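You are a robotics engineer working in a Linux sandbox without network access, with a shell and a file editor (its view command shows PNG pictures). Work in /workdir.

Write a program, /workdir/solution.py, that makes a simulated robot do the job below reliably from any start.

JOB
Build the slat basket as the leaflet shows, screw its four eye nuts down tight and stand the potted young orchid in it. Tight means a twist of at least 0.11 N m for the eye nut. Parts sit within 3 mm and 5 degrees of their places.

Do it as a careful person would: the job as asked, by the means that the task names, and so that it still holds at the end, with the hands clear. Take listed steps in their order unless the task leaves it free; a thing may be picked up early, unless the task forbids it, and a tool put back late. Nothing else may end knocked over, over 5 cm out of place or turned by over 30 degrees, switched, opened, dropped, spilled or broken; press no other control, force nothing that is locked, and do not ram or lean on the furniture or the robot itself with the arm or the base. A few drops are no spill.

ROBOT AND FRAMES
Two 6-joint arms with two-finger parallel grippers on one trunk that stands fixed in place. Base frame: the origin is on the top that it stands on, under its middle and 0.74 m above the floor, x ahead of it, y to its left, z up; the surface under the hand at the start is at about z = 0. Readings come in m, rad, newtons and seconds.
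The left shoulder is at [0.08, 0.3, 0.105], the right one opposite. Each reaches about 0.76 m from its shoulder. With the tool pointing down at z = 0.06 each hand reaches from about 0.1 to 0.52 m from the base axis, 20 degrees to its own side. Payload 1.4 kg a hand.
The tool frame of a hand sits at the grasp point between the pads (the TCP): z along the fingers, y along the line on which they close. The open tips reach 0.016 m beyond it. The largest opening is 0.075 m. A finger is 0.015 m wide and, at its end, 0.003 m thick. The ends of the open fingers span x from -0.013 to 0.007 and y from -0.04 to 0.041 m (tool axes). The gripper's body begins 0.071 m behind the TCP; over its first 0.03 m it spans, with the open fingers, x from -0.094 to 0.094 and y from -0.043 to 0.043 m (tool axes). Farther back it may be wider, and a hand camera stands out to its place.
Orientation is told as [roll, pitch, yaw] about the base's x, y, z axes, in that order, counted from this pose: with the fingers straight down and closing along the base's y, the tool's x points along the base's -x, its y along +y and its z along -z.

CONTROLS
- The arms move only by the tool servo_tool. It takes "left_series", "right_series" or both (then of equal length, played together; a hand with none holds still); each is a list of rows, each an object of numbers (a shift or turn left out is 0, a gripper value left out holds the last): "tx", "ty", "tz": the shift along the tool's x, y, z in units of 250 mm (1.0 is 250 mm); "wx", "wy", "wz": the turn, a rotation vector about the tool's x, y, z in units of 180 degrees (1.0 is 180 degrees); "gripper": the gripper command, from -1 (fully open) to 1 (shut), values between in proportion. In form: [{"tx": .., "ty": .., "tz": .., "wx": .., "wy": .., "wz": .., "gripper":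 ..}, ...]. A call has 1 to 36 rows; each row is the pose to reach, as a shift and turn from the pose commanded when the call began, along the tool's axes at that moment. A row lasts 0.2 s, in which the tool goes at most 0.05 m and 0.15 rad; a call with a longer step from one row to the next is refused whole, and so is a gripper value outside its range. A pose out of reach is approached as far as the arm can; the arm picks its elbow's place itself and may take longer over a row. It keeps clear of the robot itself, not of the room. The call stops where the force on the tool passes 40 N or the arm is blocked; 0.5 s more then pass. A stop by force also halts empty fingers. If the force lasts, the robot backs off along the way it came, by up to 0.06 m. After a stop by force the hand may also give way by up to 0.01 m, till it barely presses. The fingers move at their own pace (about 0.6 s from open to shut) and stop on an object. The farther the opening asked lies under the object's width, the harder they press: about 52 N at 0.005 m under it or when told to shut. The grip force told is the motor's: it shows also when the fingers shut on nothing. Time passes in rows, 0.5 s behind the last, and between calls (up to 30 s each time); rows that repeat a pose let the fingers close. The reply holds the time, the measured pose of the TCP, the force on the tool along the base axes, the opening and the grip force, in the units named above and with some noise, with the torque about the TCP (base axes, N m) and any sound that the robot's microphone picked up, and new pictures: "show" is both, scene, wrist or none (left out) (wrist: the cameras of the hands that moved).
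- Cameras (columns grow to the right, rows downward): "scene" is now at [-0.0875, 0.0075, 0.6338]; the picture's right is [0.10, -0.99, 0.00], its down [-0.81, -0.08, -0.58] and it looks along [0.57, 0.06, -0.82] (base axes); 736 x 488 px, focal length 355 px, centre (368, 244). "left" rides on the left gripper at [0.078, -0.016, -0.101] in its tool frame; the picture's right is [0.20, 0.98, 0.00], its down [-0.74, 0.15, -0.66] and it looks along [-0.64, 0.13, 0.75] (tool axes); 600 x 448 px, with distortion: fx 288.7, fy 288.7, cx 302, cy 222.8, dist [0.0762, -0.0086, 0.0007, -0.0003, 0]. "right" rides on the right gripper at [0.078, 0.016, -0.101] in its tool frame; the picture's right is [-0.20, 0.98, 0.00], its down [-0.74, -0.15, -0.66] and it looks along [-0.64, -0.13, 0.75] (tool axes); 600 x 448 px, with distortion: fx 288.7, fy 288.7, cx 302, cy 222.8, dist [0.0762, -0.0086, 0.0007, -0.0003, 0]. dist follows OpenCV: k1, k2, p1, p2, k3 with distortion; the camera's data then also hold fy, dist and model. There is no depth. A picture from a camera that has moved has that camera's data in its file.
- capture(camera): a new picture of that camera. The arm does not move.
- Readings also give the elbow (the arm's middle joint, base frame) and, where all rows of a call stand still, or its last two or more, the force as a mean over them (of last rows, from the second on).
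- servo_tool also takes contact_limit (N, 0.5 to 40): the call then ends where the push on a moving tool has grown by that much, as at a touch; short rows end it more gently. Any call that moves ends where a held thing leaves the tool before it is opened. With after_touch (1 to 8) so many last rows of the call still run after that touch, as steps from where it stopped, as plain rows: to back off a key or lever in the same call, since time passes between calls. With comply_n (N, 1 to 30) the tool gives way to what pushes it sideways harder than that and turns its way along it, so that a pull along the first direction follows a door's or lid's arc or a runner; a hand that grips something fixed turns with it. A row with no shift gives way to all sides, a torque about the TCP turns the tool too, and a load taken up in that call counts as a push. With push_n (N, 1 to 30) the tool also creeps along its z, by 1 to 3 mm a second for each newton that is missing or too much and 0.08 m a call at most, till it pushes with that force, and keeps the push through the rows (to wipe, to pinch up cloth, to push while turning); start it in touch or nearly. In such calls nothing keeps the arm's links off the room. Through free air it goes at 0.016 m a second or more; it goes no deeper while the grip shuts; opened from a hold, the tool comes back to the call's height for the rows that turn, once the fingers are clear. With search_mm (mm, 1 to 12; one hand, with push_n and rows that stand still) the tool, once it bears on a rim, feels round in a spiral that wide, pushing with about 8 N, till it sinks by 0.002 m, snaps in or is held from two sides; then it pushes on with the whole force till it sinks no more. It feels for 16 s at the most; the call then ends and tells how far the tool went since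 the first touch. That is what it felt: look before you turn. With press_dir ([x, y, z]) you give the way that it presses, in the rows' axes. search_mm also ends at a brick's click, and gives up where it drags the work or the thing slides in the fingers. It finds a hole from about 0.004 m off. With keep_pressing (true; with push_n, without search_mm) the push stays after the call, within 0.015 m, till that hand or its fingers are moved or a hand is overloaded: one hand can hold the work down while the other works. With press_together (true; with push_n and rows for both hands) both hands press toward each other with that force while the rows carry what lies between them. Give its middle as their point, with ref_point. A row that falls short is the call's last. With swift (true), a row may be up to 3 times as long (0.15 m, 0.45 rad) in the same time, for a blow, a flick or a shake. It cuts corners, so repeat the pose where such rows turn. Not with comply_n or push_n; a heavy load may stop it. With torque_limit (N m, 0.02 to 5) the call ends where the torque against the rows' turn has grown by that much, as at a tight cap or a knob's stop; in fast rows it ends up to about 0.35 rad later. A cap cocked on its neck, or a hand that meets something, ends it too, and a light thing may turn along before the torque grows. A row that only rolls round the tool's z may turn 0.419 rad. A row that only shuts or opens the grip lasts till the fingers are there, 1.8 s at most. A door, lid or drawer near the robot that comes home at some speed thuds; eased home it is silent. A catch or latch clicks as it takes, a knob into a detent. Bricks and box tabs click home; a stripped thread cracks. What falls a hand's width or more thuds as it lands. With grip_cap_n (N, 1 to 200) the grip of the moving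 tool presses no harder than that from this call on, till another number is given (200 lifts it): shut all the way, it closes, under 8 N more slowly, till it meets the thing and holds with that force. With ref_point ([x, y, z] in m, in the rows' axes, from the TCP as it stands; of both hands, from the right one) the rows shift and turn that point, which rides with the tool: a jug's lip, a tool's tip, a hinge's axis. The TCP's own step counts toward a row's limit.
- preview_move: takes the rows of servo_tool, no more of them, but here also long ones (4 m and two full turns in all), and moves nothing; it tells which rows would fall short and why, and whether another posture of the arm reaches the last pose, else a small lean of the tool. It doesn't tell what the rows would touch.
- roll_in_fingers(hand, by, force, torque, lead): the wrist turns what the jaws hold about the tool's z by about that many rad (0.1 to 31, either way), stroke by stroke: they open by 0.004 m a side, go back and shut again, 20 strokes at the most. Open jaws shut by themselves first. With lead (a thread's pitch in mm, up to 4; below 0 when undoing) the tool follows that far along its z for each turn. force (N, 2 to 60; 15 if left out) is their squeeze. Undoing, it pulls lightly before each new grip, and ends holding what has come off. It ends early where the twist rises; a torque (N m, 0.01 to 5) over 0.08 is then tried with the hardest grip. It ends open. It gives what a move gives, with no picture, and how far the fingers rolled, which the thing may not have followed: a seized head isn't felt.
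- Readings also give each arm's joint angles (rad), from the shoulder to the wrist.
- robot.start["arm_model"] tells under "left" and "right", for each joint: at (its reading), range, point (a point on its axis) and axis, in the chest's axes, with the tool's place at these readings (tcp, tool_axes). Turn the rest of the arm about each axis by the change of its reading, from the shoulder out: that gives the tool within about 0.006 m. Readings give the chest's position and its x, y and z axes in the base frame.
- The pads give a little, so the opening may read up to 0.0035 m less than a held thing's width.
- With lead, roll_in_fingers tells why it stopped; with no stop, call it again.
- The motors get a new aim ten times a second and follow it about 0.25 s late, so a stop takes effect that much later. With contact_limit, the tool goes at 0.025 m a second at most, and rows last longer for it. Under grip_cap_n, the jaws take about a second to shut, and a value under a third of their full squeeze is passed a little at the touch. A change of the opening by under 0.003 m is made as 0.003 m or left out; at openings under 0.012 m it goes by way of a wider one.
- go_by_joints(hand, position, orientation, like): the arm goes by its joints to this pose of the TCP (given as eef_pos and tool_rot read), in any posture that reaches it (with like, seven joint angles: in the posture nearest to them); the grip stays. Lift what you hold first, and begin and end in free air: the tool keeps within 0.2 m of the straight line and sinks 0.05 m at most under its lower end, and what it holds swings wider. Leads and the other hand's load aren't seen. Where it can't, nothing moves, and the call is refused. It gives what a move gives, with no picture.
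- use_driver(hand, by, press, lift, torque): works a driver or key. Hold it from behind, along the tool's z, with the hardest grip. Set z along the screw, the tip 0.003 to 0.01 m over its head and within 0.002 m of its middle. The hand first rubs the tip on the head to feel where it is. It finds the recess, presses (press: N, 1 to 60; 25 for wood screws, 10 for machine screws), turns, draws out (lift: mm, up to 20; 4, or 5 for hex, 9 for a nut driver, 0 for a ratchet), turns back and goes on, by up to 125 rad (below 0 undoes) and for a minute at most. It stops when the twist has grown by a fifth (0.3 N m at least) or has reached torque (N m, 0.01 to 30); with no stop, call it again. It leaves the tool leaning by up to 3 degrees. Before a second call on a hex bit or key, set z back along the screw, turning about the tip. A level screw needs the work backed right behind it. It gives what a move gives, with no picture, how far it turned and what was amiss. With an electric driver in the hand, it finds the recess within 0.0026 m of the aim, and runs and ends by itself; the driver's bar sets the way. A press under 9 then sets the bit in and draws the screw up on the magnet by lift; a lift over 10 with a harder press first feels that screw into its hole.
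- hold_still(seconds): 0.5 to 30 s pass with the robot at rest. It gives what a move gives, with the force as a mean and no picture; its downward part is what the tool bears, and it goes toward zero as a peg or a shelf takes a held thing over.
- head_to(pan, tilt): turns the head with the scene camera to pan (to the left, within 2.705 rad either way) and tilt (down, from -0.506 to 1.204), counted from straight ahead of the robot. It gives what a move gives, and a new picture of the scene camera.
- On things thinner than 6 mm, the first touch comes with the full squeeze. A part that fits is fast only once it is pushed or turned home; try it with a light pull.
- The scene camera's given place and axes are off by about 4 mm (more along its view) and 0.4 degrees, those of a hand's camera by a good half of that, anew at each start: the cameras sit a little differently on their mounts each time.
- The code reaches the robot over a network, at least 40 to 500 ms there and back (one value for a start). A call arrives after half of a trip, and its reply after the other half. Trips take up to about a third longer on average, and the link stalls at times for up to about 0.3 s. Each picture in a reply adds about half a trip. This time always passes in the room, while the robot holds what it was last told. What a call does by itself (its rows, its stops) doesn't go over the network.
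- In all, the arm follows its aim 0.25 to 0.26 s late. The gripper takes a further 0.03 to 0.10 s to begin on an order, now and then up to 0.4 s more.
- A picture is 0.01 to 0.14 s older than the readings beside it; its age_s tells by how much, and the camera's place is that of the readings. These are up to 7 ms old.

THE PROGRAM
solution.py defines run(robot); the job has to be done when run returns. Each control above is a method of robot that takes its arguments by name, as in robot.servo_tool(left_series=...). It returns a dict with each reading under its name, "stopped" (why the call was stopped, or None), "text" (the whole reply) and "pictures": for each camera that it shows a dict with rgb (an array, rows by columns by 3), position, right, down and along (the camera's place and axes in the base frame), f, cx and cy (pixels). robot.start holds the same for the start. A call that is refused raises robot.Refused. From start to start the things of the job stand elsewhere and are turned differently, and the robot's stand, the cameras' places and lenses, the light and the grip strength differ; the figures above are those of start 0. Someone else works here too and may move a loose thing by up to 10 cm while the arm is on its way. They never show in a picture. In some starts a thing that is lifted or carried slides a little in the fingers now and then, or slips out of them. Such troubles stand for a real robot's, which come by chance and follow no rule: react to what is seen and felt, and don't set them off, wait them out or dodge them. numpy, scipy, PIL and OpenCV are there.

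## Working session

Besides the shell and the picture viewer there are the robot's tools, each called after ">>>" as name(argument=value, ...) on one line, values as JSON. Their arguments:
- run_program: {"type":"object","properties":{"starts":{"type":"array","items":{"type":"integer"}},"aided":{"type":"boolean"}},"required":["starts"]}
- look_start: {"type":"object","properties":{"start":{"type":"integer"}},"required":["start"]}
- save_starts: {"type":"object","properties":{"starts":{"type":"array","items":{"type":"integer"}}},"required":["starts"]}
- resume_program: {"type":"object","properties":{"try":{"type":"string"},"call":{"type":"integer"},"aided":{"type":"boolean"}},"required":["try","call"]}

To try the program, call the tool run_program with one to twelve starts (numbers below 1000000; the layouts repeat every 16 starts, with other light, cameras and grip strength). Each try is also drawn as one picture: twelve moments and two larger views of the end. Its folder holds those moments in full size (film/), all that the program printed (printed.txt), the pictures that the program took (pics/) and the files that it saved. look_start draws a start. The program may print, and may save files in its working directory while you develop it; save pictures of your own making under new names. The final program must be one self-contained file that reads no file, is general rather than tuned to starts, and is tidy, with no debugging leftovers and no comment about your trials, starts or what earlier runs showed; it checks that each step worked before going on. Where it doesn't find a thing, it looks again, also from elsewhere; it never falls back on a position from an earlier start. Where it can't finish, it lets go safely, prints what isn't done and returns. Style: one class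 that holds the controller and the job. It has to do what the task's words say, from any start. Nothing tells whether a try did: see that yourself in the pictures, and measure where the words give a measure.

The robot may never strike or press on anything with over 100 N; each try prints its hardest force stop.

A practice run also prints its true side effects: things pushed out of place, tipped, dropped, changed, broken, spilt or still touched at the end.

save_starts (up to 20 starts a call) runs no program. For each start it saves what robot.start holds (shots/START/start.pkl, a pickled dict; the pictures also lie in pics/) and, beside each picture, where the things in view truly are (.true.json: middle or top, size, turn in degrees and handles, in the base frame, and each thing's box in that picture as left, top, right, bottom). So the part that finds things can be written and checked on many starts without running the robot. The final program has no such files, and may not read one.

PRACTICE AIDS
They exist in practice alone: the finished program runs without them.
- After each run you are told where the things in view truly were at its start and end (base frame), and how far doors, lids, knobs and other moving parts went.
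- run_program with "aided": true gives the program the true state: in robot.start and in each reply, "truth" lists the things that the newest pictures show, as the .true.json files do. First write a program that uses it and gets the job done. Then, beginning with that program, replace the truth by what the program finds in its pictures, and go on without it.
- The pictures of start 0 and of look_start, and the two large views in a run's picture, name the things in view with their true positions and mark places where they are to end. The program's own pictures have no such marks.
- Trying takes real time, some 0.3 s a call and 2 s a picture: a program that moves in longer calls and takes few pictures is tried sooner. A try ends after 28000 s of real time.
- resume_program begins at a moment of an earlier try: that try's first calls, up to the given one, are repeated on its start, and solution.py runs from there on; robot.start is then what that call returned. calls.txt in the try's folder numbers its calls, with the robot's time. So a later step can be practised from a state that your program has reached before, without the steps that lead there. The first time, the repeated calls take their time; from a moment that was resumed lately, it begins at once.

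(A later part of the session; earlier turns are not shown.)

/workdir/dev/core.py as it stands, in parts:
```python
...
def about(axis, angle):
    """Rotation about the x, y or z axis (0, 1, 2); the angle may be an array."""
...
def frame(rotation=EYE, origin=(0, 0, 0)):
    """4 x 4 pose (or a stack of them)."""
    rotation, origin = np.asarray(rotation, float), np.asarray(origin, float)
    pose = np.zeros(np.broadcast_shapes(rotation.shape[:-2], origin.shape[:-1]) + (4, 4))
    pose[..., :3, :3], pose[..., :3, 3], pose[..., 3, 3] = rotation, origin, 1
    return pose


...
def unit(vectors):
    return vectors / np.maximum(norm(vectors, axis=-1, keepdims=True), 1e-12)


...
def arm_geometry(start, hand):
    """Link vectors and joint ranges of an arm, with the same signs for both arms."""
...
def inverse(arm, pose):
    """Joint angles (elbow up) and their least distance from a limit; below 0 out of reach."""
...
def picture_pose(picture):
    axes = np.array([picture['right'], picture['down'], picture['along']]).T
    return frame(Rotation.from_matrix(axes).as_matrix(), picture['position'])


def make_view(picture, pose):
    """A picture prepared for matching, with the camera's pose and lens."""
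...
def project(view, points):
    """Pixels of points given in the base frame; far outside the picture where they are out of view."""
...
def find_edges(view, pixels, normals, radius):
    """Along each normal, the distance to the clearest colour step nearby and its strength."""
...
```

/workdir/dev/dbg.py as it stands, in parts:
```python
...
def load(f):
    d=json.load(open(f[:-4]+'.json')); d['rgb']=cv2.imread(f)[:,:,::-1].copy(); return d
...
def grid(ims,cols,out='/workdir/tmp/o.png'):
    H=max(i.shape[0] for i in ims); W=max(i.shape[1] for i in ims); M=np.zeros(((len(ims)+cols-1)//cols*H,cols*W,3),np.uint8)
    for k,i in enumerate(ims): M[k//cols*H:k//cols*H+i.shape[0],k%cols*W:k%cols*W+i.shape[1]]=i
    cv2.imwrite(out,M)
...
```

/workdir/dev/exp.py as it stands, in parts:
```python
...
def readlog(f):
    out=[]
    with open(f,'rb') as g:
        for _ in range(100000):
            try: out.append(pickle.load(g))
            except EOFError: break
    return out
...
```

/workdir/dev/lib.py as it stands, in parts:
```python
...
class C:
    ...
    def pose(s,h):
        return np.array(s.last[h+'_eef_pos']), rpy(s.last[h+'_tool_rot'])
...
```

>>> run_program(starts=[8,9,10,11,12,13,14,15], aided=true)

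```text
start 8: the program ran to its end; ended at 9 s after 5 calls; force stops 0; side effects: none; picture: runs/026_start8/film.png
truly, at the start (base frame, m): slat basket floor middle [0.361, 0.132, 0.049], turned -91.0 degrees; dark slat middle [0.166, 0.069, 0.008], turned -163.0 degrees; dark slat middle [0.337, 0.383, 0.008], turned -105.0 degrees; pale slat middle [0.466, -0.025, 0.008], turned -111.0 degrees; pale slat middle [0.216, -0.309, 0.008], turned -84.0 degrees; dark slat middle [0.168, 0.301, 0.008], turned -59.0 degrees; dark slat middle [0.437, 0.4, 0.008], turned 38.0 degrees; pale slat middle [0.588, -0.246, 0.008], turned 160.0 degrees; pale slat middle [0.145, -0.203, 0.008], turned 86.0 degrees; potted young orchid middle [0.38, -0.124, 0.06], turned -48.0 degrees; eye nut middle [0.187, 0.158, 0.006], turned 153.0 degrees; eye nut middle [0.485, 0.275, 0.006], turned 96.0 degrees; eye nut middle [0.387, -0.012, 0.006], turned 128.0 degrees; eye nut middle [0.152, -0.089, 0.006], turned 27.0 degrees; blue mister middle [0.401, 0.512, 0.042], turned -90.0 degrees; blue mister middle [0.453, 0.512, 0.042], turned -90.0 degrees
truly, at the end (base frame, m): slat basket floor middle [0.361, 0.132, 0.049], turned -91.0 degrees; dark slat middle [0.166, 0.069, 0.008], turned -163.0 degrees; dark slat middle [0.337, 0.383, 0.008], turned -105.0 degrees; pale slat middle [0.466, -0.025, 0.008], turned -111.0 degrees; pale slat middle [0.216, -0.309, 0.008], turned -84.0 degrees; dark slat middle [0.168, 0.301, 0.008], turned -59.0 degrees; dark slat middle [0.437, 0.4, 0.008], turned 38.0 degrees; pale slat middle [0.588, -0.246, 0.008], turned 160.0 degrees; pale slat middle [0.145, -0.203, 0.008], turned 86.0 degrees; potted young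 orchid middle [0.38, -0.124, 0.06], turned -48.0 degrees; eye nut middle [0.187, 0.158, 0.006], turned 153.0 degrees; eye nut middle [0.485, 0.275, 0.006], turned 96.0 degrees; eye nut middle [0.387, -0.012, 0.006], turned 128.0 degrees; eye nut middle [0.152, -0.089, 0.006], turned 27.0 degrees; white blanking plug middle [0.297, 0.512, 0.021], turned -90.0 degrees; red dripper middle [0.349, 0.512, 0.027], turned -90.0 degrees

start 9: the program ran to its end; ended at 11 s after 5 calls; force stops 0; side effects: none; picture: runs/026_start9/film.png
truly, at the start (base frame, m): slat basket floor middle [0.318, 0.162, 0.049], turned -86.0 degrees; dark slat middle [0.222, 0.396, 0.008], turned -9.0 degrees; dark slat middle [0.222, 0.302, 0.008], turned 159.0 degrees; pale slat middle [0.315, -0.005, 0.008], turned -56.0 degrees; pale slat middle [0.163, 0.153, 0.008], turned 17.0 degrees; dark slat middle [0.463, 0.366, 0.008], turned 82.0 degrees; dark slat middle [0.236, 0.49, 0.008], turned 13.0 degrees; pale slat middle [0.372, 0.312, 0.008], turned -123.0 degrees; pale slat middle [0.14, -0.033, 0.008], turned 156.0 degrees; potted young orchid middle [0.366, -0.266, 0.06], turned -27.0 degrees; eye nut middle [0.455, 0.134, 0.006], turned 154.0 degrees; eye nut middle [0.177, 0.229, 0.006], turned -105.0 degrees; eye nut middle [0.431, -0.125, 0.006], turned -80.0 degrees; eye nut middle [0.172, 0.04, 0.006], turned -5.0 degrees; slat basket leaflet middle [0.597, 0.113, 0.133], turned -91.0 degrees; blue mister middle [0.403, 0.562, 0.042], turned -90.0 degrees
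truly, at the end (base frame, m): slat basket floor middle [0.318, 0.162, 0.049], turned -86.0 degrees; dark slat middle [0.222, 0.396, 0.008], turned -9.0 degrees; dark slat middle [0.222, 0.302, 0.008], turned 159.0 degrees; pale slat middle [0.315, -0.005, 0.008], turned -56.0 degrees; pale slat middle [0.163, 0.153, 0.008], turned 17.0 degrees; dark slat middle [0.463, 0.366, 0.008], turned 82.0 degrees; pale slat middle [0.372, 0.312, 0.008], turned -123.0 degrees; pale slat middle [0.14, -0.033, 0.008], turned 156.0 degrees; potted young orchid middle [0.366, -0.266, 0.06], turned -27.0 degrees; eye nut middle [0.455, 0.134, 0.006], turned 154.0 degrees; eye nut middle [0.177, 0.229, 0.006], turned -105.0 degrees; eye nut middle [0.431, -0.125, 0.006], turned -80.0 degrees; eye nut middle [0.172, 0.04, 0.006], turned -5.0 degrees; blue mister middle [0.403, 0.562, 0.042], turned -90.0 degrees; outlet block middle [0.325, 0.59, 0.009], turned -90.0 degrees; slat basket leaflet middle [0.597, 0.113, 0.133], turned -91.0 degrees

start 10: the program ran to its end; ended at 10 s after 5 calls; force stops 0; side effects: none; picture: runs/026_start10/film.png
truly, at the start (base frame, m): slat basket floor middle [0.275, -0.061, 0.049], turned 8.0 degrees; dark slat middle [0.384, 0.208, 0.008], turned -98.0 degrees; dark slat middle [0.189, 0.128, 0.008], turned 92.0 degrees; pale slat middle [0.326, -0.306, 0.008], turned -176.0 degrees; pale slat middle [0.209, -0.318, 0.008], turned 94.0 degrees; dark slat middle [0.47, 0.087, 0.008], turned -103.0 degrees; dark slat middle [0.43, -0.059, 0.008], turned 145.0 degrees; pale slat middle [0.435, -0.352, 0.008], turned 87.0 degrees; pale slat middle [0.467, -0.204, 0.008], turned -120.0 degrees; potted young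 orchid middle [0.379, -0.505, 0.06], turned -162.0 degrees; eye nut middle [0.138, 0.03, 0.006], turned -162.0 degrees; eye nut middle [0.132, 0.177, 0.006], turned -75.0 degrees; eye nut middle [0.289, -0.198, 0.006], turned 94.0 degrees; eye nut middle [0.56, -0.298, 0.006], turned 109.0 degrees; blue mister middle [0.401, 0.362, 0.042], turned -90.0 degrees; blue mister middle [0.453, 0.362, 0.042], turned -90.0 degrees
truly, at the end (base frame, m): slat basket floor middle [0.275, -0.061, 0.049], turned 8.0 degrees; dark slat middle [0.384, 0.208, 0.008], turned -98.0 degrees; dark slat middle [0.189, 0.128, 0.008], turned 92.0 degrees; pale slat middle [0.326, -0.306, 0.008], turned -176.0 degrees; pale slat middle [0.209, -0.318, 0.008], turned 94.0 degrees; dark slat middle [0.47, 0.087, 0.008], turned -103.0 degrees; dark slat middle [0.43, -0.059, 0.008], turned 145.0 degrees; pale slat middle [0.435, -0.352, 0.008], turned 87.0 degrees; pale slat middle [0.467, -0.204, 0.008], turned -120.0 degrees; potted young orchid middle [0.379, -0.505, 0.06], turned -162.0 degrees; eye nut middle [0.138, 0.03, 0.006], turned -162.0 degrees; eye nut middle [0.132, 0.177, 0.006], turned -75.0 degrees; eye nut middle [0.289, -0.198, 0.006], turned 94.0 degrees; eye nut middle [0.56, -0.298, 0.006], turned 109.0 degrees; white blanking plug middle [0.297, 0.362, 0.021], turned -90.0 degrees; red dripper middle [0.349, 0.362, 0.027], turned -90.0 degrees

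start 11: the program ran to its end; ended at 9 s after 5 calls; force stops 0; side effects: none; picture: runs/026_start11/film.png
truly, at the start (base frame, m): slat basket floor middle [0.351, 0.044, 0.049], turned -92.0 degrees; dark slat middle [0.39, 0.325, 0.008], turned -61.0 degrees; dark slat middle [0.15, 0.296, 0.008], turned 109.0 degrees; pale slat middle [0.153, 0.038, 0.008], turned -22.0 degrees; pale slat middle [0.22, -0.208, 0.008], turned 91.0 degrees; dark slat middle [0.264, 0.32, 0.008], turned 93.0 degrees; dark slat middle [0.289, 0.212, 0.008], turned 171.0 degrees; pale slat middle [0.36, -0.155, 0.008], turned -118.0 degrees; pale slat middle [0.469, -0.269, 0.008], turned 83.0 degrees; potted young orchid middle [0.463, -0.113, 0.06], turned -154.0 degrees; eye nut middle [0.341, 0.156, 0.006], turned 119.0 degrees; eye nut middle [0.169, 0.125, 0.006], turned -35.0 degrees; eye nut middle [0.267, -0.148, 0.006], turned -99.0 degrees; eye nut middle [0.475, 0.107, 0.006], turned -160.0 degrees; blue mister middle [0.401, 0.462, 0.042], turned -90.0 degrees; blue mister middle [0.453, 0.462, 0.042], turned -90.0 degrees
truly, at the end (base frame, m): slat basket floor middle [0.351, 0.044, 0.049], turned -92.0 degrees; dark slat middle [0.39, 0.325, 0.008], turned -61.0 degrees; dark slat middle [0.15, 0.296, 0.008], turned 109.0 degrees; pale slat middle [0.153, 0.038, 0.008], turned -22.0 degrees; pale slat middle [0.22, -0.208, 0.008], turned 91.0 degrees; dark slat middle [0.264, 0.32, 0.008], turned 93.0 degrees; dark slat middle [0.289, 0.212, 0.008], turned 171.0 degrees; pale slat middle [0.36, -0.155, 0.008], turned -118.0 degrees; pale slat middle [0.469, -0.269, 0.008], turned 83.0 degrees; potted young orchid middle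 [0.463, -0.113, 0.06], turned -154.0 degrees; eye nut middle [0.341, 0.156, 0.006], turned 119.0 degrees; eye nut middle [0.169, 0.125, 0.006], turned -35.0 degrees; eye nut middle [0.267, -0.148, 0.006], turned -99.0 degrees; eye nut middle [0.475, 0.107, 0.006], turned -160.0 degrees; red dripper middle [0.349, 0.462, 0.027], turned -90.0 degrees; blue mister middle [0.401, 0.462, 0.042], turned -90.0 degrees

start 12: the program ran to its end; ended at 11 s after 5 calls; force stops 0; side effects: none; picture: runs/026_start12/film.png
truly, at the start (base frame, m): slat basket floor middle [0.356, 0.05, 0.049], turned -91.0 degrees; dark slat middle [0.224, 0.192, 0.008], turned 55.0 degrees; dark slat middle [0.197, 0.38, 0.008], turned -63.0 degrees; pale slat middle [0.339, -0.157, 0.008], turned -93.0 degrees; pale slat middle [0.485, 0.061, 0.008], turned -62.0 degrees; dark slat middle [0.416, 0.225, 0.008], turned -93.0 degrees; dark slat middle [0.473, 0.35, 0.008], turned 98.0 degrees; pale slat middle [0.246, -0.134, 0.008], turned -22.0 degrees; pale slat middle [0.465, -0.186, 0.008], turned -36.0 degrees; potted young orchid middle [0.269, -0.327, 0.06], turned -32.0 degrees; eye nut middle [0.37, 0.243, 0.006], turned -89.0 degrees; eye nut middle [0.248, 0.047, 0.006], turned -124.0 degrees; eye nut middle [0.272, -0.055, 0.006], turned 171.0 degrees; eye nut middle [0.477, -0.28, 0.006], turned 137.0 degrees; blue mister middle [0.401, 0.462, 0.042], turned -90.0 degrees; blue mister middle [0.453, 0.462, 0.042], turned -90.0 degrees
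truly, at the end (base frame, m): slat basket floor middle [0.356, 0.05, 0.049], turned -91.0 degrees; dark slat middle [0.224, 0.192, 0.008], turned 55.0 degrees; dark slat middle [0.197, 0.38, 0.008], turned -63.0 degrees; pale slat middle [0.339, -0.157, 0.008], turned -93.0 degrees; pale slat middle [0.485, 0.061, 0.008], turned -62.0 degrees; dark slat middle [0.416, 0.225, 0.008], turned -93.0 degrees; dark slat middle [0.473, 0.35, 0.008], turned 98.0 degrees; pale slat middle [0.246, -0.134, 0.008], turned -22.0 degrees; pale slat middle [0.465, -0.186, 0.008], turned -36.0 degrees; potted young orchid middle [0.269, -0.327, 0.06], turned -32.0 degrees; eye nut middle [0.37, 0.243, 0.006], turned -89.0 degrees; eye nut middle [0.248, 0.047, 0.006], turned -124.0 degrees; eye nut middle [0.272, -0.055, 0.006], turned 171.0 degrees; eye nut middle [0.477, -0.28, 0.006], turned 137.0 degrees; red dripper middle [0.349, 0.462, 0.027], turned -90.0 degrees; blue mister middle [0.401, 0.462, 0.042], turned -90.0 degrees

start 13: the program ran to its end; ended at 9 s after 5 calls; force stops 0; side effects: none; picture: runs/026_start13/film.png
truly, at the start (base frame, m): slat basket floor middle [0.424, 0.04, 0.049], turned -148.0 degrees; dark slat middle [0.172, 0.07, 0.008], turned 167.0 degrees; dark slat middle [0.151, 0.208, 0.008], turned 118.0 degrees; pale slat middle [0.366, -0.09, 0.008], turned -7.0 degrees; pale slat middle [0.211, -0.061, 0.008], turned -39.0 degrees; dark slat middle [0.486, 0.233, 0.008], turned -114.0 degrees; dark slat middle [0.385, 0.233, 0.008], turned 94.0 degrees; pale slat middle [0.409, -0.233, 0.008], turned 68.0 degrees; pale slat middle [0.552, -0.259, 0.008], turned 170.0 degrees; potted young orchid middle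 [0.155, -0.215, 0.06], turned 84.0 degrees; eye nut middle [0.317, 0.303, 0.006], turned -37.0 degrees; eye nut middle [0.189, 0.347, 0.006], turned -15.0 degrees; eye nut middle [0.306, -0.21, 0.006], turned 109.0 degrees; eye nut middle [0.334, 0.182, 0.006], turned 158.0 degrees; blue mister middle [0.401, 0.462, 0.042], turned -90.0 degrees; blue mister middle [0.453, 0.462, 0.042], turned -90.0 degrees
truly, at the end (base frame, m): slat basket floor middle [0.424, 0.04, 0.049], turned -148.0 degrees; dark slat middle [0.172, 0.07, 0.008], turned 167.0 degrees; dark slat middle [0.151, 0.208, 0.008], turned 118.0 degrees; pale slat middle [0.366, -0.09, 0.008], turned -7.0 degrees; pale slat middle [0.211, -0.061, 0.008], turned -39.0 degrees; dark slat middle [0.486, 0.233, 0.008], turned -114.0 degrees; dark slat middle [0.385, 0.233, 0.008], turned 94.0 degrees; pale slat middle [0.409, -0.233, 0.008], turned 68.0 degrees; pale slat middle [0.552, -0.259, 0.008], turned 170.0 degrees; potted young orchid middle [0.155, -0.215, 0.06], turned 84.0 degrees; eye nut middle [0.317, 0.303, 0.006], turned -37.0 degrees; eye nut middle [0.189, 0.347, 0.006], turned -15.0 degrees; eye nut middle [0.306, -0.21, 0.006], turned 109.0 degrees; eye nut middle [0.334, 0.182, 0.006], turned 158.0 degrees; red dripper middle [0.349, 0.462, 0.027], turned -90.0 degrees; blue mister middle [0.401, 0.462, 0.042], turned -90.0 degrees

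start 14: the program ran to its end; ended at 12 s after 5 calls; force stops 0; side effects: none; picture: runs/026_start14/film.png
truly, at the start (base frame, m): slat basket floor middle [0.325, -0.079, 0.049], turned -84.0 degrees; dark slat middle [0.389, 0.196, 0.008], turned 92.0 degrees; dark slat middle [0.163, 0.159, 0.008], turned 127.0 degrees; pale slat middle [0.332, -0.379, 0.008], turned 21.0 degrees; pale slat middle [0.35, -0.259, 0.008], turned -78.0 degrees; dark slat middle [0.351, 0.085, 0.008], turned 164.0 degrees; dark slat middle [0.456, 0.134, 0.008], turned 85.0 degrees; pale slat middle [0.505, -0.413, 0.008], turned -155.0 degrees; pale slat middle [0.489, -0.147, 0.008], turned -94.0 degrees; potted young orchid middle [0.171, -0.203, 0.06], turned 20.0 degrees; eye nut middle [0.176, -0.075, 0.006], turned -140.0 degrees; eye nut middle [0.441, 0.265, 0.006], turned -133.0 degrees; eye nut middle [0.51, -0.327, 0.006], turned 47.0 degrees; eye nut middle [0.267, -0.207, 0.006], turned 41.0 degrees; blue mister middle [0.401, 0.362, 0.042], turned -90.0 degrees; blue mister middle [0.453, 0.362, 0.042], turned -90.0 degrees
truly, at the end (base frame, m): slat basket floor middle [0.325, -0.079, 0.049], turned -84.0 degrees; dark slat middle [0.389, 0.196, 0.008], turned 92.0 degrees; dark slat middle [0.163, 0.159, 0.008], turned 127.0 degrees; pale slat middle [0.332, -0.379, 0.008], turned 21.0 degrees; pale slat middle [0.35, -0.259, 0.008], turned -78.0 degrees; dark slat middle [0.351, 0.085, 0.008], turned 164.0 degrees; dark slat middle [0.456, 0.134, 0.008], turned 85.0 degrees; pale slat middle [0.505, -0.413, 0.008], turned -155.0 degrees; pale slat middle [0.489, -0.147, 0.008], turned -94.0 degrees; potted young orchid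 middle [0.171, -0.203, 0.06], turned 20.0 degrees; eye nut middle [0.176, -0.075, 0.006], turned -140.0 degrees; eye nut middle [0.441, 0.265, 0.006], turned -133.0 degrees; eye nut middle [0.51, -0.327, 0.006], turned 47.0 degrees; eye nut middle [0.267, -0.207, 0.006], turned 41.0 degrees; white blanking plug middle [0.297, 0.362, 0.021], turned -90.0 degrees; red dripper middle [0.349, 0.362, 0.027], turned -90.0 degrees

start 15: the program ran to its end; ended at 10 s after 5 calls; force stops 0; side effects: none; picture: runs/026_start15/film.png
truly, at the start (base frame, m): slat basket floor middle [0.37, 0.007, 0.049], turned -91.0 degrees; dark slat middle [0.158, 0.049, 0.008], turned 180.0 degrees; dark slat middle [0.252, 0.152, 0.008], turned 140.0 degrees; pale slat middle [0.355, -0.384, 0.008], turned 124.0 degrees; pale slat middle [0.488, -0.08, 0.008], turned 78.0 degrees; dark slat middle [0.525, 0.267, 0.008], turned 74.0 degrees; dark slat middle [0.398, 0.16, 0.008], turned -125.0 degrees; pale slat middle [0.434, -0.305, 0.008], turned -93.0 degrees; pale slat middle [0.506, -0.284, 0.008], turned -89.0 degrees; potted young orchid middle [0.262, -0.241, 0.06], turned 98.0 degrees; eye nut middle [0.096, 0.174, 0.006], turned -157.0 degrees; eye nut middle [0.143, -0.063, 0.006], turned 63.0 degrees; eye nut middle [0.211, -0.127, 0.006], turned -156.0 degrees; eye nut middle [0.36, -0.186, 0.006], turned 22.0 degrees; blue mister middle [0.401, 0.362, 0.042], turned -90.0 degrees; blue mister middle [0.453, 0.362, 0.042], turned -90.0 degrees
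truly, at the end (base frame, m): slat basket floor middle [0.37, 0.007, 0.049], turned -91.0 degrees; dark slat middle [0.158, 0.049, 0.008], turned 180.0 degrees; dark slat middle [0.252, 0.152, 0.008], turned 140.0 degrees; pale slat middle [0.355, -0.384, 0.008], turned 124.0 degrees; pale slat middle [0.488, -0.08, 0.008], turned 78.0 degrees; dark slat middle [0.525, 0.267, 0.008], turned 74.0 degrees; dark slat middle [0.398, 0.16, 0.008], turned -125.0 degrees; pale slat middle [0.434, -0.305, 0.008], turned -93.0 degrees; pale slat middle [0.506, -0.284, 0.008], turned -89.0 degrees; potted young orchid middle [0.262, -0.241, 0.06], turned 98.0 degrees; eye nut middle [0.096, 0.174, 0.006], turned -157.0 degrees; eye nut middle [0.143, -0.063, 0.006], turned 63.0 degrees; eye nut middle [0.211, -0.127, 0.006], turned -156.0 degrees; eye nut middle [0.36, -0.186, 0.006], turned 22.0 degrees; white blanking plug middle [0.297, 0.362, 0.021], turned -90.0 degrees; red dripper middle [0.349, 0.362, 0.027], turned -90.0 degrees
```

View /workdir/tmp/o.png

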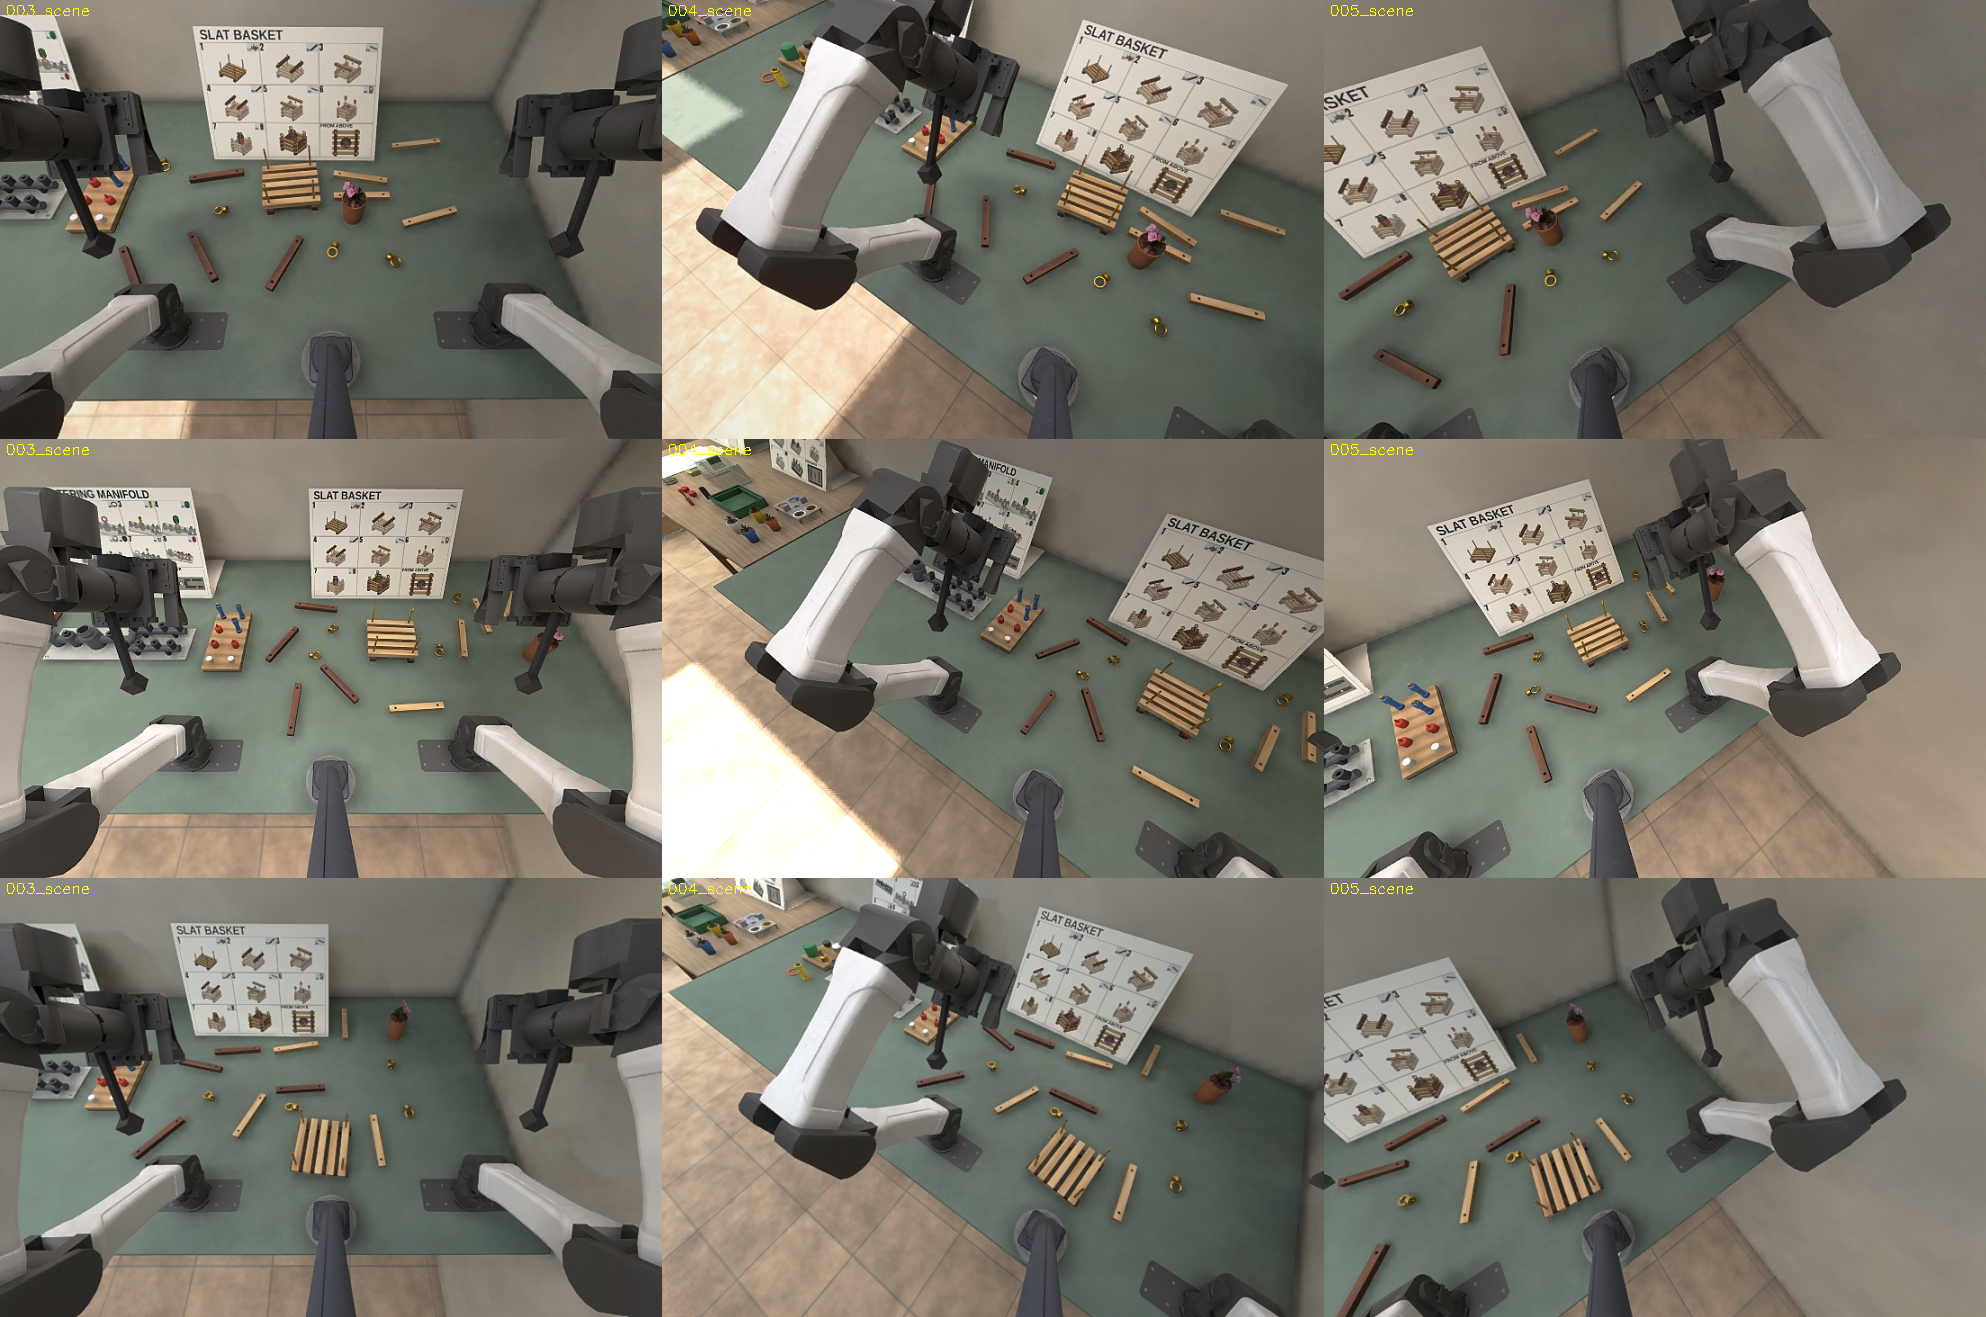

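```bash
cd /workdir; python3 - <<'E'
import sys; sys.path.insert(0,'dev')
from exp import *
st=pickle.load(open('shots/0/start.pkl','rb'))
a=arm_geometry(st,'left')
rs=np.arange(0.02,0.75,0.005)
for z in (0.02,0.05,0.08,0.11,0.135,0.16,0.2):
  for tilt in (0,10,20,35):
    out=[]
    for roll in (0,45,90,110):
        P=frame(about(1,-np.radians(tilt))@about(2,np.radians(roll))@DOWN,np.c_[0.06+rs,0.3+0*rs,z+0*rs]); m=inverse(a,P)[1]
        ok=rs[m>0.03]; out.append('%.2f-%.3f'%(ok.min(),ok.max()) if len(ok) else '   none   ')
    print(z,tilt,out)
# orchid crops
ims=[]
import glob
for f in sorted(glob.glob('shots/*/pics/000_[lr]*.true.json')):
    for t in json.load(open(f))['things']:
        if 'orchid' in t['name'] and 'box' in t:
            b=t['box']; 
            if b[0]>0 and b[1]>0 and b[2]<599 and b[3]<447: ims.append(((b[2]-b[0])*(b[3]-b[1]),f,b))
ims.sort(reverse=True); print(ims[:10])
E
```

```text
0.02 0 ['0.02-0.460', '0.02-0.470', '0.02-0.500', '0.02-0.515']
0.02 10 ['0.02-0.500', '0.02-0.515', '0.02-0.545', '0.02-0.560']
0.02 20 ['0.02-0.545', '0.03-0.555', '0.02-0.590', '0.02-0.605']
0.02 35 ['0.09-0.610', '0.07-0.620', '0.03-0.650', '0.05-0.665']
0.05 0 ['0.02-0.445', '0.02-0.455', '0.02-0.485', '0.04-0.500']
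0.05 10 ['0.02-0.490', '0.02-0.500', '0.03-0.535', '0.05-0.550']
0.05 20 ['0.03-0.535', '0.04-0.545', '0.06-0.580', '0.07-0.595']
0.05 35 ['0.07-0.600', '0.08-0.615', '0.09-0.645', '0.10-0.660']
0.08 0 ['0.03-0.425', '0.03-0.435', '0.06-0.465', '0.07-0.480']
0.08 10 ['0.03-0.475', '0.04-0.490', '0.06-0.520', '0.07-0.535']
0.08 20 ['0.04-0.520', '0.05-0.535', '0.07-0.565', '0.09-0.585']
0.08 35 ['0.06-0.590', '0.08-0.600', '0.10-0.635', '0.11-0.650']
0.11 0 ['0.06-0.395', '0.07-0.405', '0.09-0.435', '0.11-0.450']
0.11 10 ['0.05-0.460', '0.06-0.475', '0.08-0.505', '0.10-0.520']
0.11 20 ['0.05-0.505', '0.06-0.520', '0.09-0.550', '0.10-0.570']
0.11 35 ['0.06-0.575', '0.09-0.590', '0.11-0.620', '0.12-0.640']
0.135 0 ['0.09-0.360', '0.10-0.370', '0.13-0.400', '0.15-0.415']
0.135 10 ['0.07-0.440', '0.08-0.450', '0.10-0.485', '0.12-0.505']
0.135 20 ['0.06-0.490', '0.08-0.505', '0.10-0.540', '0.11-0.555']
0.135 35 ['0.06-0.560', '0.09-0.575', '0.12-0.610', '0.13-0.625']
0.16 0 ['0.15-0.305', '0.16-0.315', '0.19-0.345', '0.20-0.360']
0.16 10 ['0.10-0.410', '0.11-0.425', '0.13-0.460', '0.15-0.480']
0.16 20 ['0.08-0.475', '0.09-0.490', '0.11-0.525', '0.13-0.540']
0.16 35 ['0.06-0.545', '0.10-0.560', '0.12-0.595', '0.13-0.615']
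0.2 0 ['   none   ', '   none   ', '   none   ', '   none   ']
0.2 10 ['0.18-0.330', '0.19-0.345', '0.20-0.390', '0.21-0.410']
0.2 20 ['0.12-0.435', '0.13-0.455', '0.15-0.495', '0.16-0.510']
0.2 35 ['0.08-0.520', '0.11-0.535', '0.13-0.570', '0.14-0.590']
[(17689, 'shots/36/pics/000_right.true.json', [363, 78, 496, 211])]
```

```bash
cd /workdir; python3 - <<'E'
import sys; sys.path.insert(0,'dev')
from exp import *
import glob
ims=[]
im=cv2.imread('shots/36/pics/000_right.png')[50:250,330:530]; ims.append(cv2.resize(im,(400,400),interpolation=cv2.INTER_CUBIC))
for f in sorted(glob.glob('shots/*/pics/000_[lr]*.true.json')):
    for t in json.load(open(f))['things']:
        if 'orchid' in t['name'] and 'box' in t: print(f,t['box'],t['centre'])
for n in (7,13,14,12,3,15,6):
    d=glob.glob('runs/02[56]_start%d'%n)[0]; p=load(d+'/pics/003_scene.png'); v=make_view(p,picture_pose(p))
    t=[t for t in readlog(d+'/log.pkl')[2][3]['truth'] if 'orchid' in t['name']][0]
    u=project(v,np.array([t['centre']]))[0].astype(int); im=cv2.copyMakeBorder(p['rgb'][:,:,::-1],50,50,50,50,0)[u[1]:u[1]+100,u[0]:u[0]+100]
    ims.append(cv2.resize(im,(400,400),interpolation=cv2.INTER_CUBIC))
grid(ims,4)
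E
```

```text
shots/10/pics/000_right.true.json [-12, 120, 83, 240] [0.379, -0.505, 0.06]
shots/11/pics/000_right.true.json [505, 93, 616, 224] [0.463, -0.113, 0.06]
shots/20/pics/000_right.true.json [197, -5, 326, 99] [0.328, -0.227, 0.06]
shots/22/pics/000_right.true.json [16, -13, 152, 1] [0.288, -0.358, 0.06]
shots/24/pics/000_right.true.json [517, -15, 622, 88] [0.38, -0.124, 0.06]
shots/25/pics/000_right.true.json [289, -4, 408, 157] [0.366, -0.266, 0.06]
shots/26/pics/000_right.true.json [-12, 120, 81, 230] [0.379, -0.505, 0.06]
shots/27/pics/000_right.true.json [501, 96, 616, 224] [0.463, -0.113, 0.06]
shots/36/pics/000_right.true.json [363, 78, 496, 211] [0.328, -0.227, 0.06]
shots/38/pics/000_right.true.json [8, -14, 150, 1] [0.288, -0.358, 0.06]
shots/4/pics/000_right.true.json [372, -8, 489, 28] [0.328, -0.227, 0.06]
shots/40/pics/000_right.true.json [514, -15, 622, 89] [0.38, -0.124, 0.06]
shots/41/pics/000_right.true.json [293, -4, 408, 156] [0.366, -0.266, 0.06]
shots/42/pics/000_right.true.json [-12, 117, 75, 231] [0.379, -0.505, 0.06]
shots/43/pics/000_right.true.json [512, 91, 616, 223] [0.463, -0.113, 0.06]
shots/52/pics/000_right.true.json [373, -8, 491, 27] [0.328, -0.227, 0.06]
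shots/6/pics/000_right.true.json [20, -13, 160, 4] [0.288, -0.358, 0.06]
shots/8/pics/000_right.true.json [517, -15, 622, 90] [0.38, -0.124, 0.06]
shots/9/pics/000_right.true.json [295, -4, 408, 157] [0.366, -0.266, 0.06]
```

View /workdir/tmp/o.png

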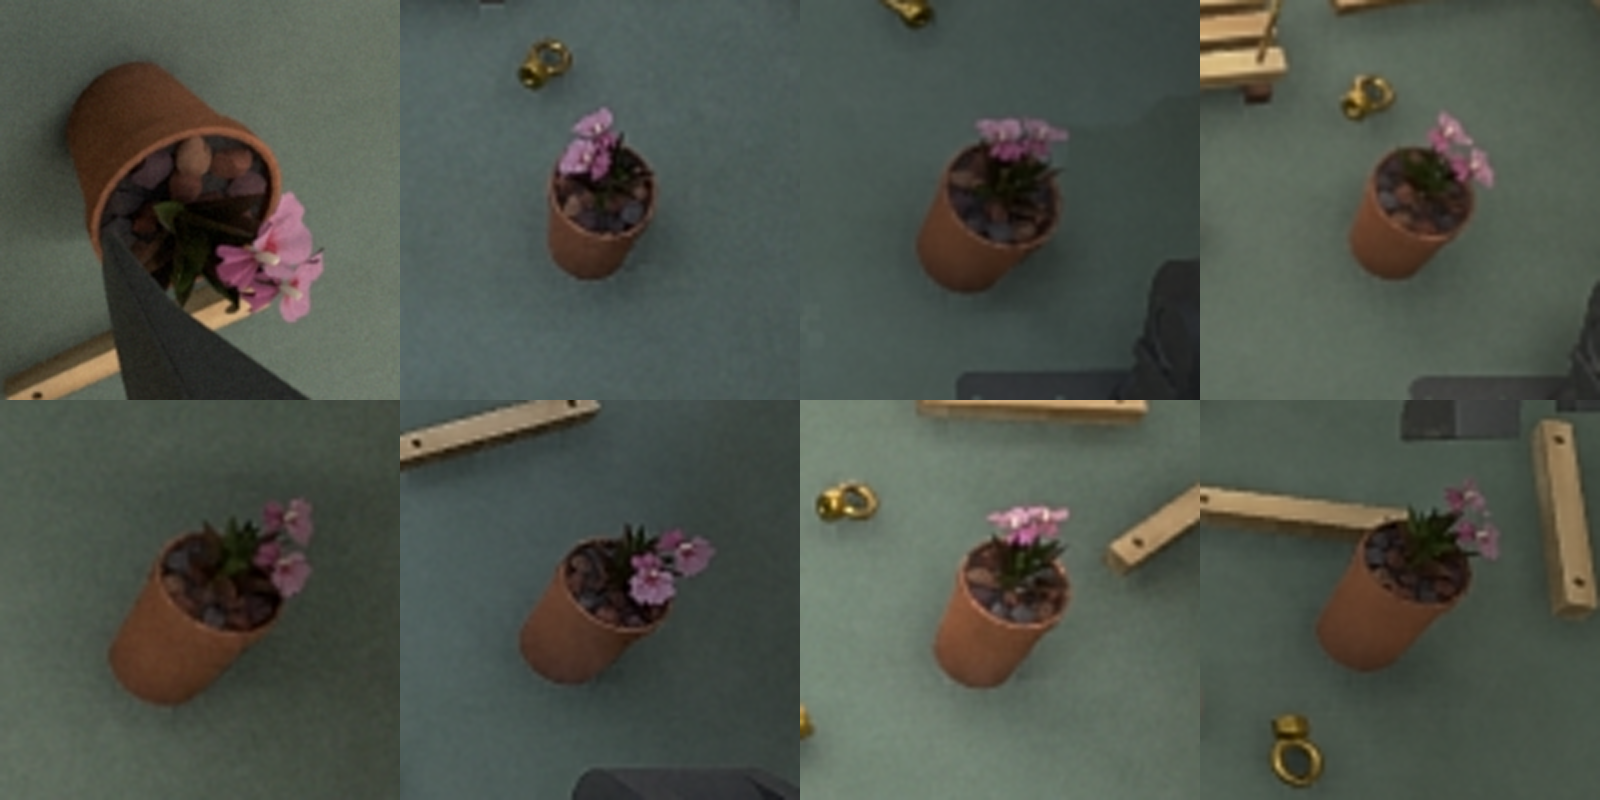

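```bash
cd /workdir; cat > tmp/pot.py <<'E'
import sys; sys.path.insert(0,'dev')
from exp import *
import glob
V=[]
for n in range(16):
    d=glob.glob('runs/02[56]_start%d'%n)[0]; L=readlog(d+'/log.pkl')
    t=[t for l in L for t in l[3].get('truth',[]) if 'orchid' in t['name']][0]
    for k in (3,5):
        p=load(d+'/pics/00%d_scene.png'%k); v=make_view(p,picture_pose(p))
        if n not in (2,10): V.append((v,np.array(t['centre'])*[1,1,0]))
def pts(v,c,Rt,H,Rb,Rm):
    eye=v.pose[:3,3]-c; az=np.arctan2(eye[1],eye[0]); out=[]
    def circ(R,z,a): return np.c_[R*np.cos(az+a),R*np.sin(az+a),z+0*a],np.c_[-np.sin(az+a),np.cos(az+a),0*a]
    out.append(circ(Rb,0,np.linspace(-1.2,1.2,15)))
    out.append(circ(Rt,H,np.r_[np.linspace(1.3,2.3,8),-np.linspace(1.3,2.3,8)]))
    out.append(circ(Rt-0.0025,H,np.linspace(-1.2,1.2,15)))
    for sg in (-1,1):
        z=np.linspace(0.005,H*0.7,10); R=Rb+(Rm-Rb)*z/H; a=sg*(np.pi/2-0.15)
        out.append((np.c_[R*np.cos(az+a),R*np.sin(az+a),z],np.tile([0,0,1.],(10,1))))
    return np.vstack([o[0] for o in out])+c,np.vstack([o[1] for o in out])
x=np.r_[0.027,0.07,0.021,0.026,np.zeros(2*len(V))]
for radius in (4,3,2,2,1.5,1.5):
    obs=[]
    for k,(v,c) in enumerate(V):
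        P,T=pts(v,c+np.r_[x[4+2*k:6+2*k],0],*x[:4]); u=project(v,P); n=unit((project(v,P+1e-4*T)-u)[:,::-1]*[1,-1])
        g,st=find_edges(v,u,n,radius); obs.append((u+g[:,None]*n,n,np.clip((st-1.5)/6,0,1)))
    def res(x):
        return np.concatenate([((project(v,pts(v,c+np.r_[x[4+2*k:6+2*k],0],*x[:4])[0])-obs[k][0])*obs[k][1]).sum(1)*obs[k][2] for k,(v,c) in enumerate(V)])
    r=least_squares(res,x,loss='cauchy',f_scale=0.4,x_scale=0.001); x=r.x; print(x[:4]*1000,np.median(abs(r.fun)))
print((x[4:]*1000).round(1))
ims=[]
for k,(v,c) in list(enumerate(V))[::4]:
    P,T=pts(v,c+np.r_[x[4+2*k:6+2*k],0],*x[:4]); u0=project(v,c[None]+[0,0,0.06])[0].astype(int)-50
    im=cv2.resize(cv2.copyMakeBorder(v.rgb[:,:,::-1].astype(np.uint8),100,100,100,100,0)[u0[1]+100:u0[1]+200,u0[0]+100:u0[0]+200],(400,400),interpolation=cv2.INTER_CUBIC)
    for u in project(v,P): cv2.circle(im,tuple(np.round((u-u0+.5)*4-.5).astype(int)),1,(255,255,0),-1)
    ims.append(im)
grid(ims,4)
E
python3 tmp/pot.py
```

```text
[25.5154 70.6685 21.3686 25.8764] 0.22861565830228014
[25.7986 70.858  21.8413 26.0782] 0.1693741853570537
[25.8583 70.8458 21.8933 26.1497] 0.15697679639585765
[25.8662 70.9188 21.8841 26.1642] 0.1557061263841556
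[25.8774 70.9168 21.8958 26.1739] 0.15327312487457634
[25.885  70.9193 21.8987 26.1658] 0.1505468404718801
[ 4.7  2.4  5.6  2.3  8.7  4.5 11.1 -1.   4.9 -3.2  4.4 -5.8 -2.6  2.2 -0.9  2.2  1.4  0.8  0.9  2.5 -1.  -0.9  2.6  3.5  3.   2.1  6.5  2.   4.6  0.1  3.   0.2 -6.3
 -8.  -5.8 -2.2 12.6 -6.7 13.6 -1.4  2.8 -2.2  1.7 -3.1 -0.5  4.4  2.5  7.1  1.6 -6.8 -0.3 -4.2  6.4 -3.6  6.2 -3.1]
```

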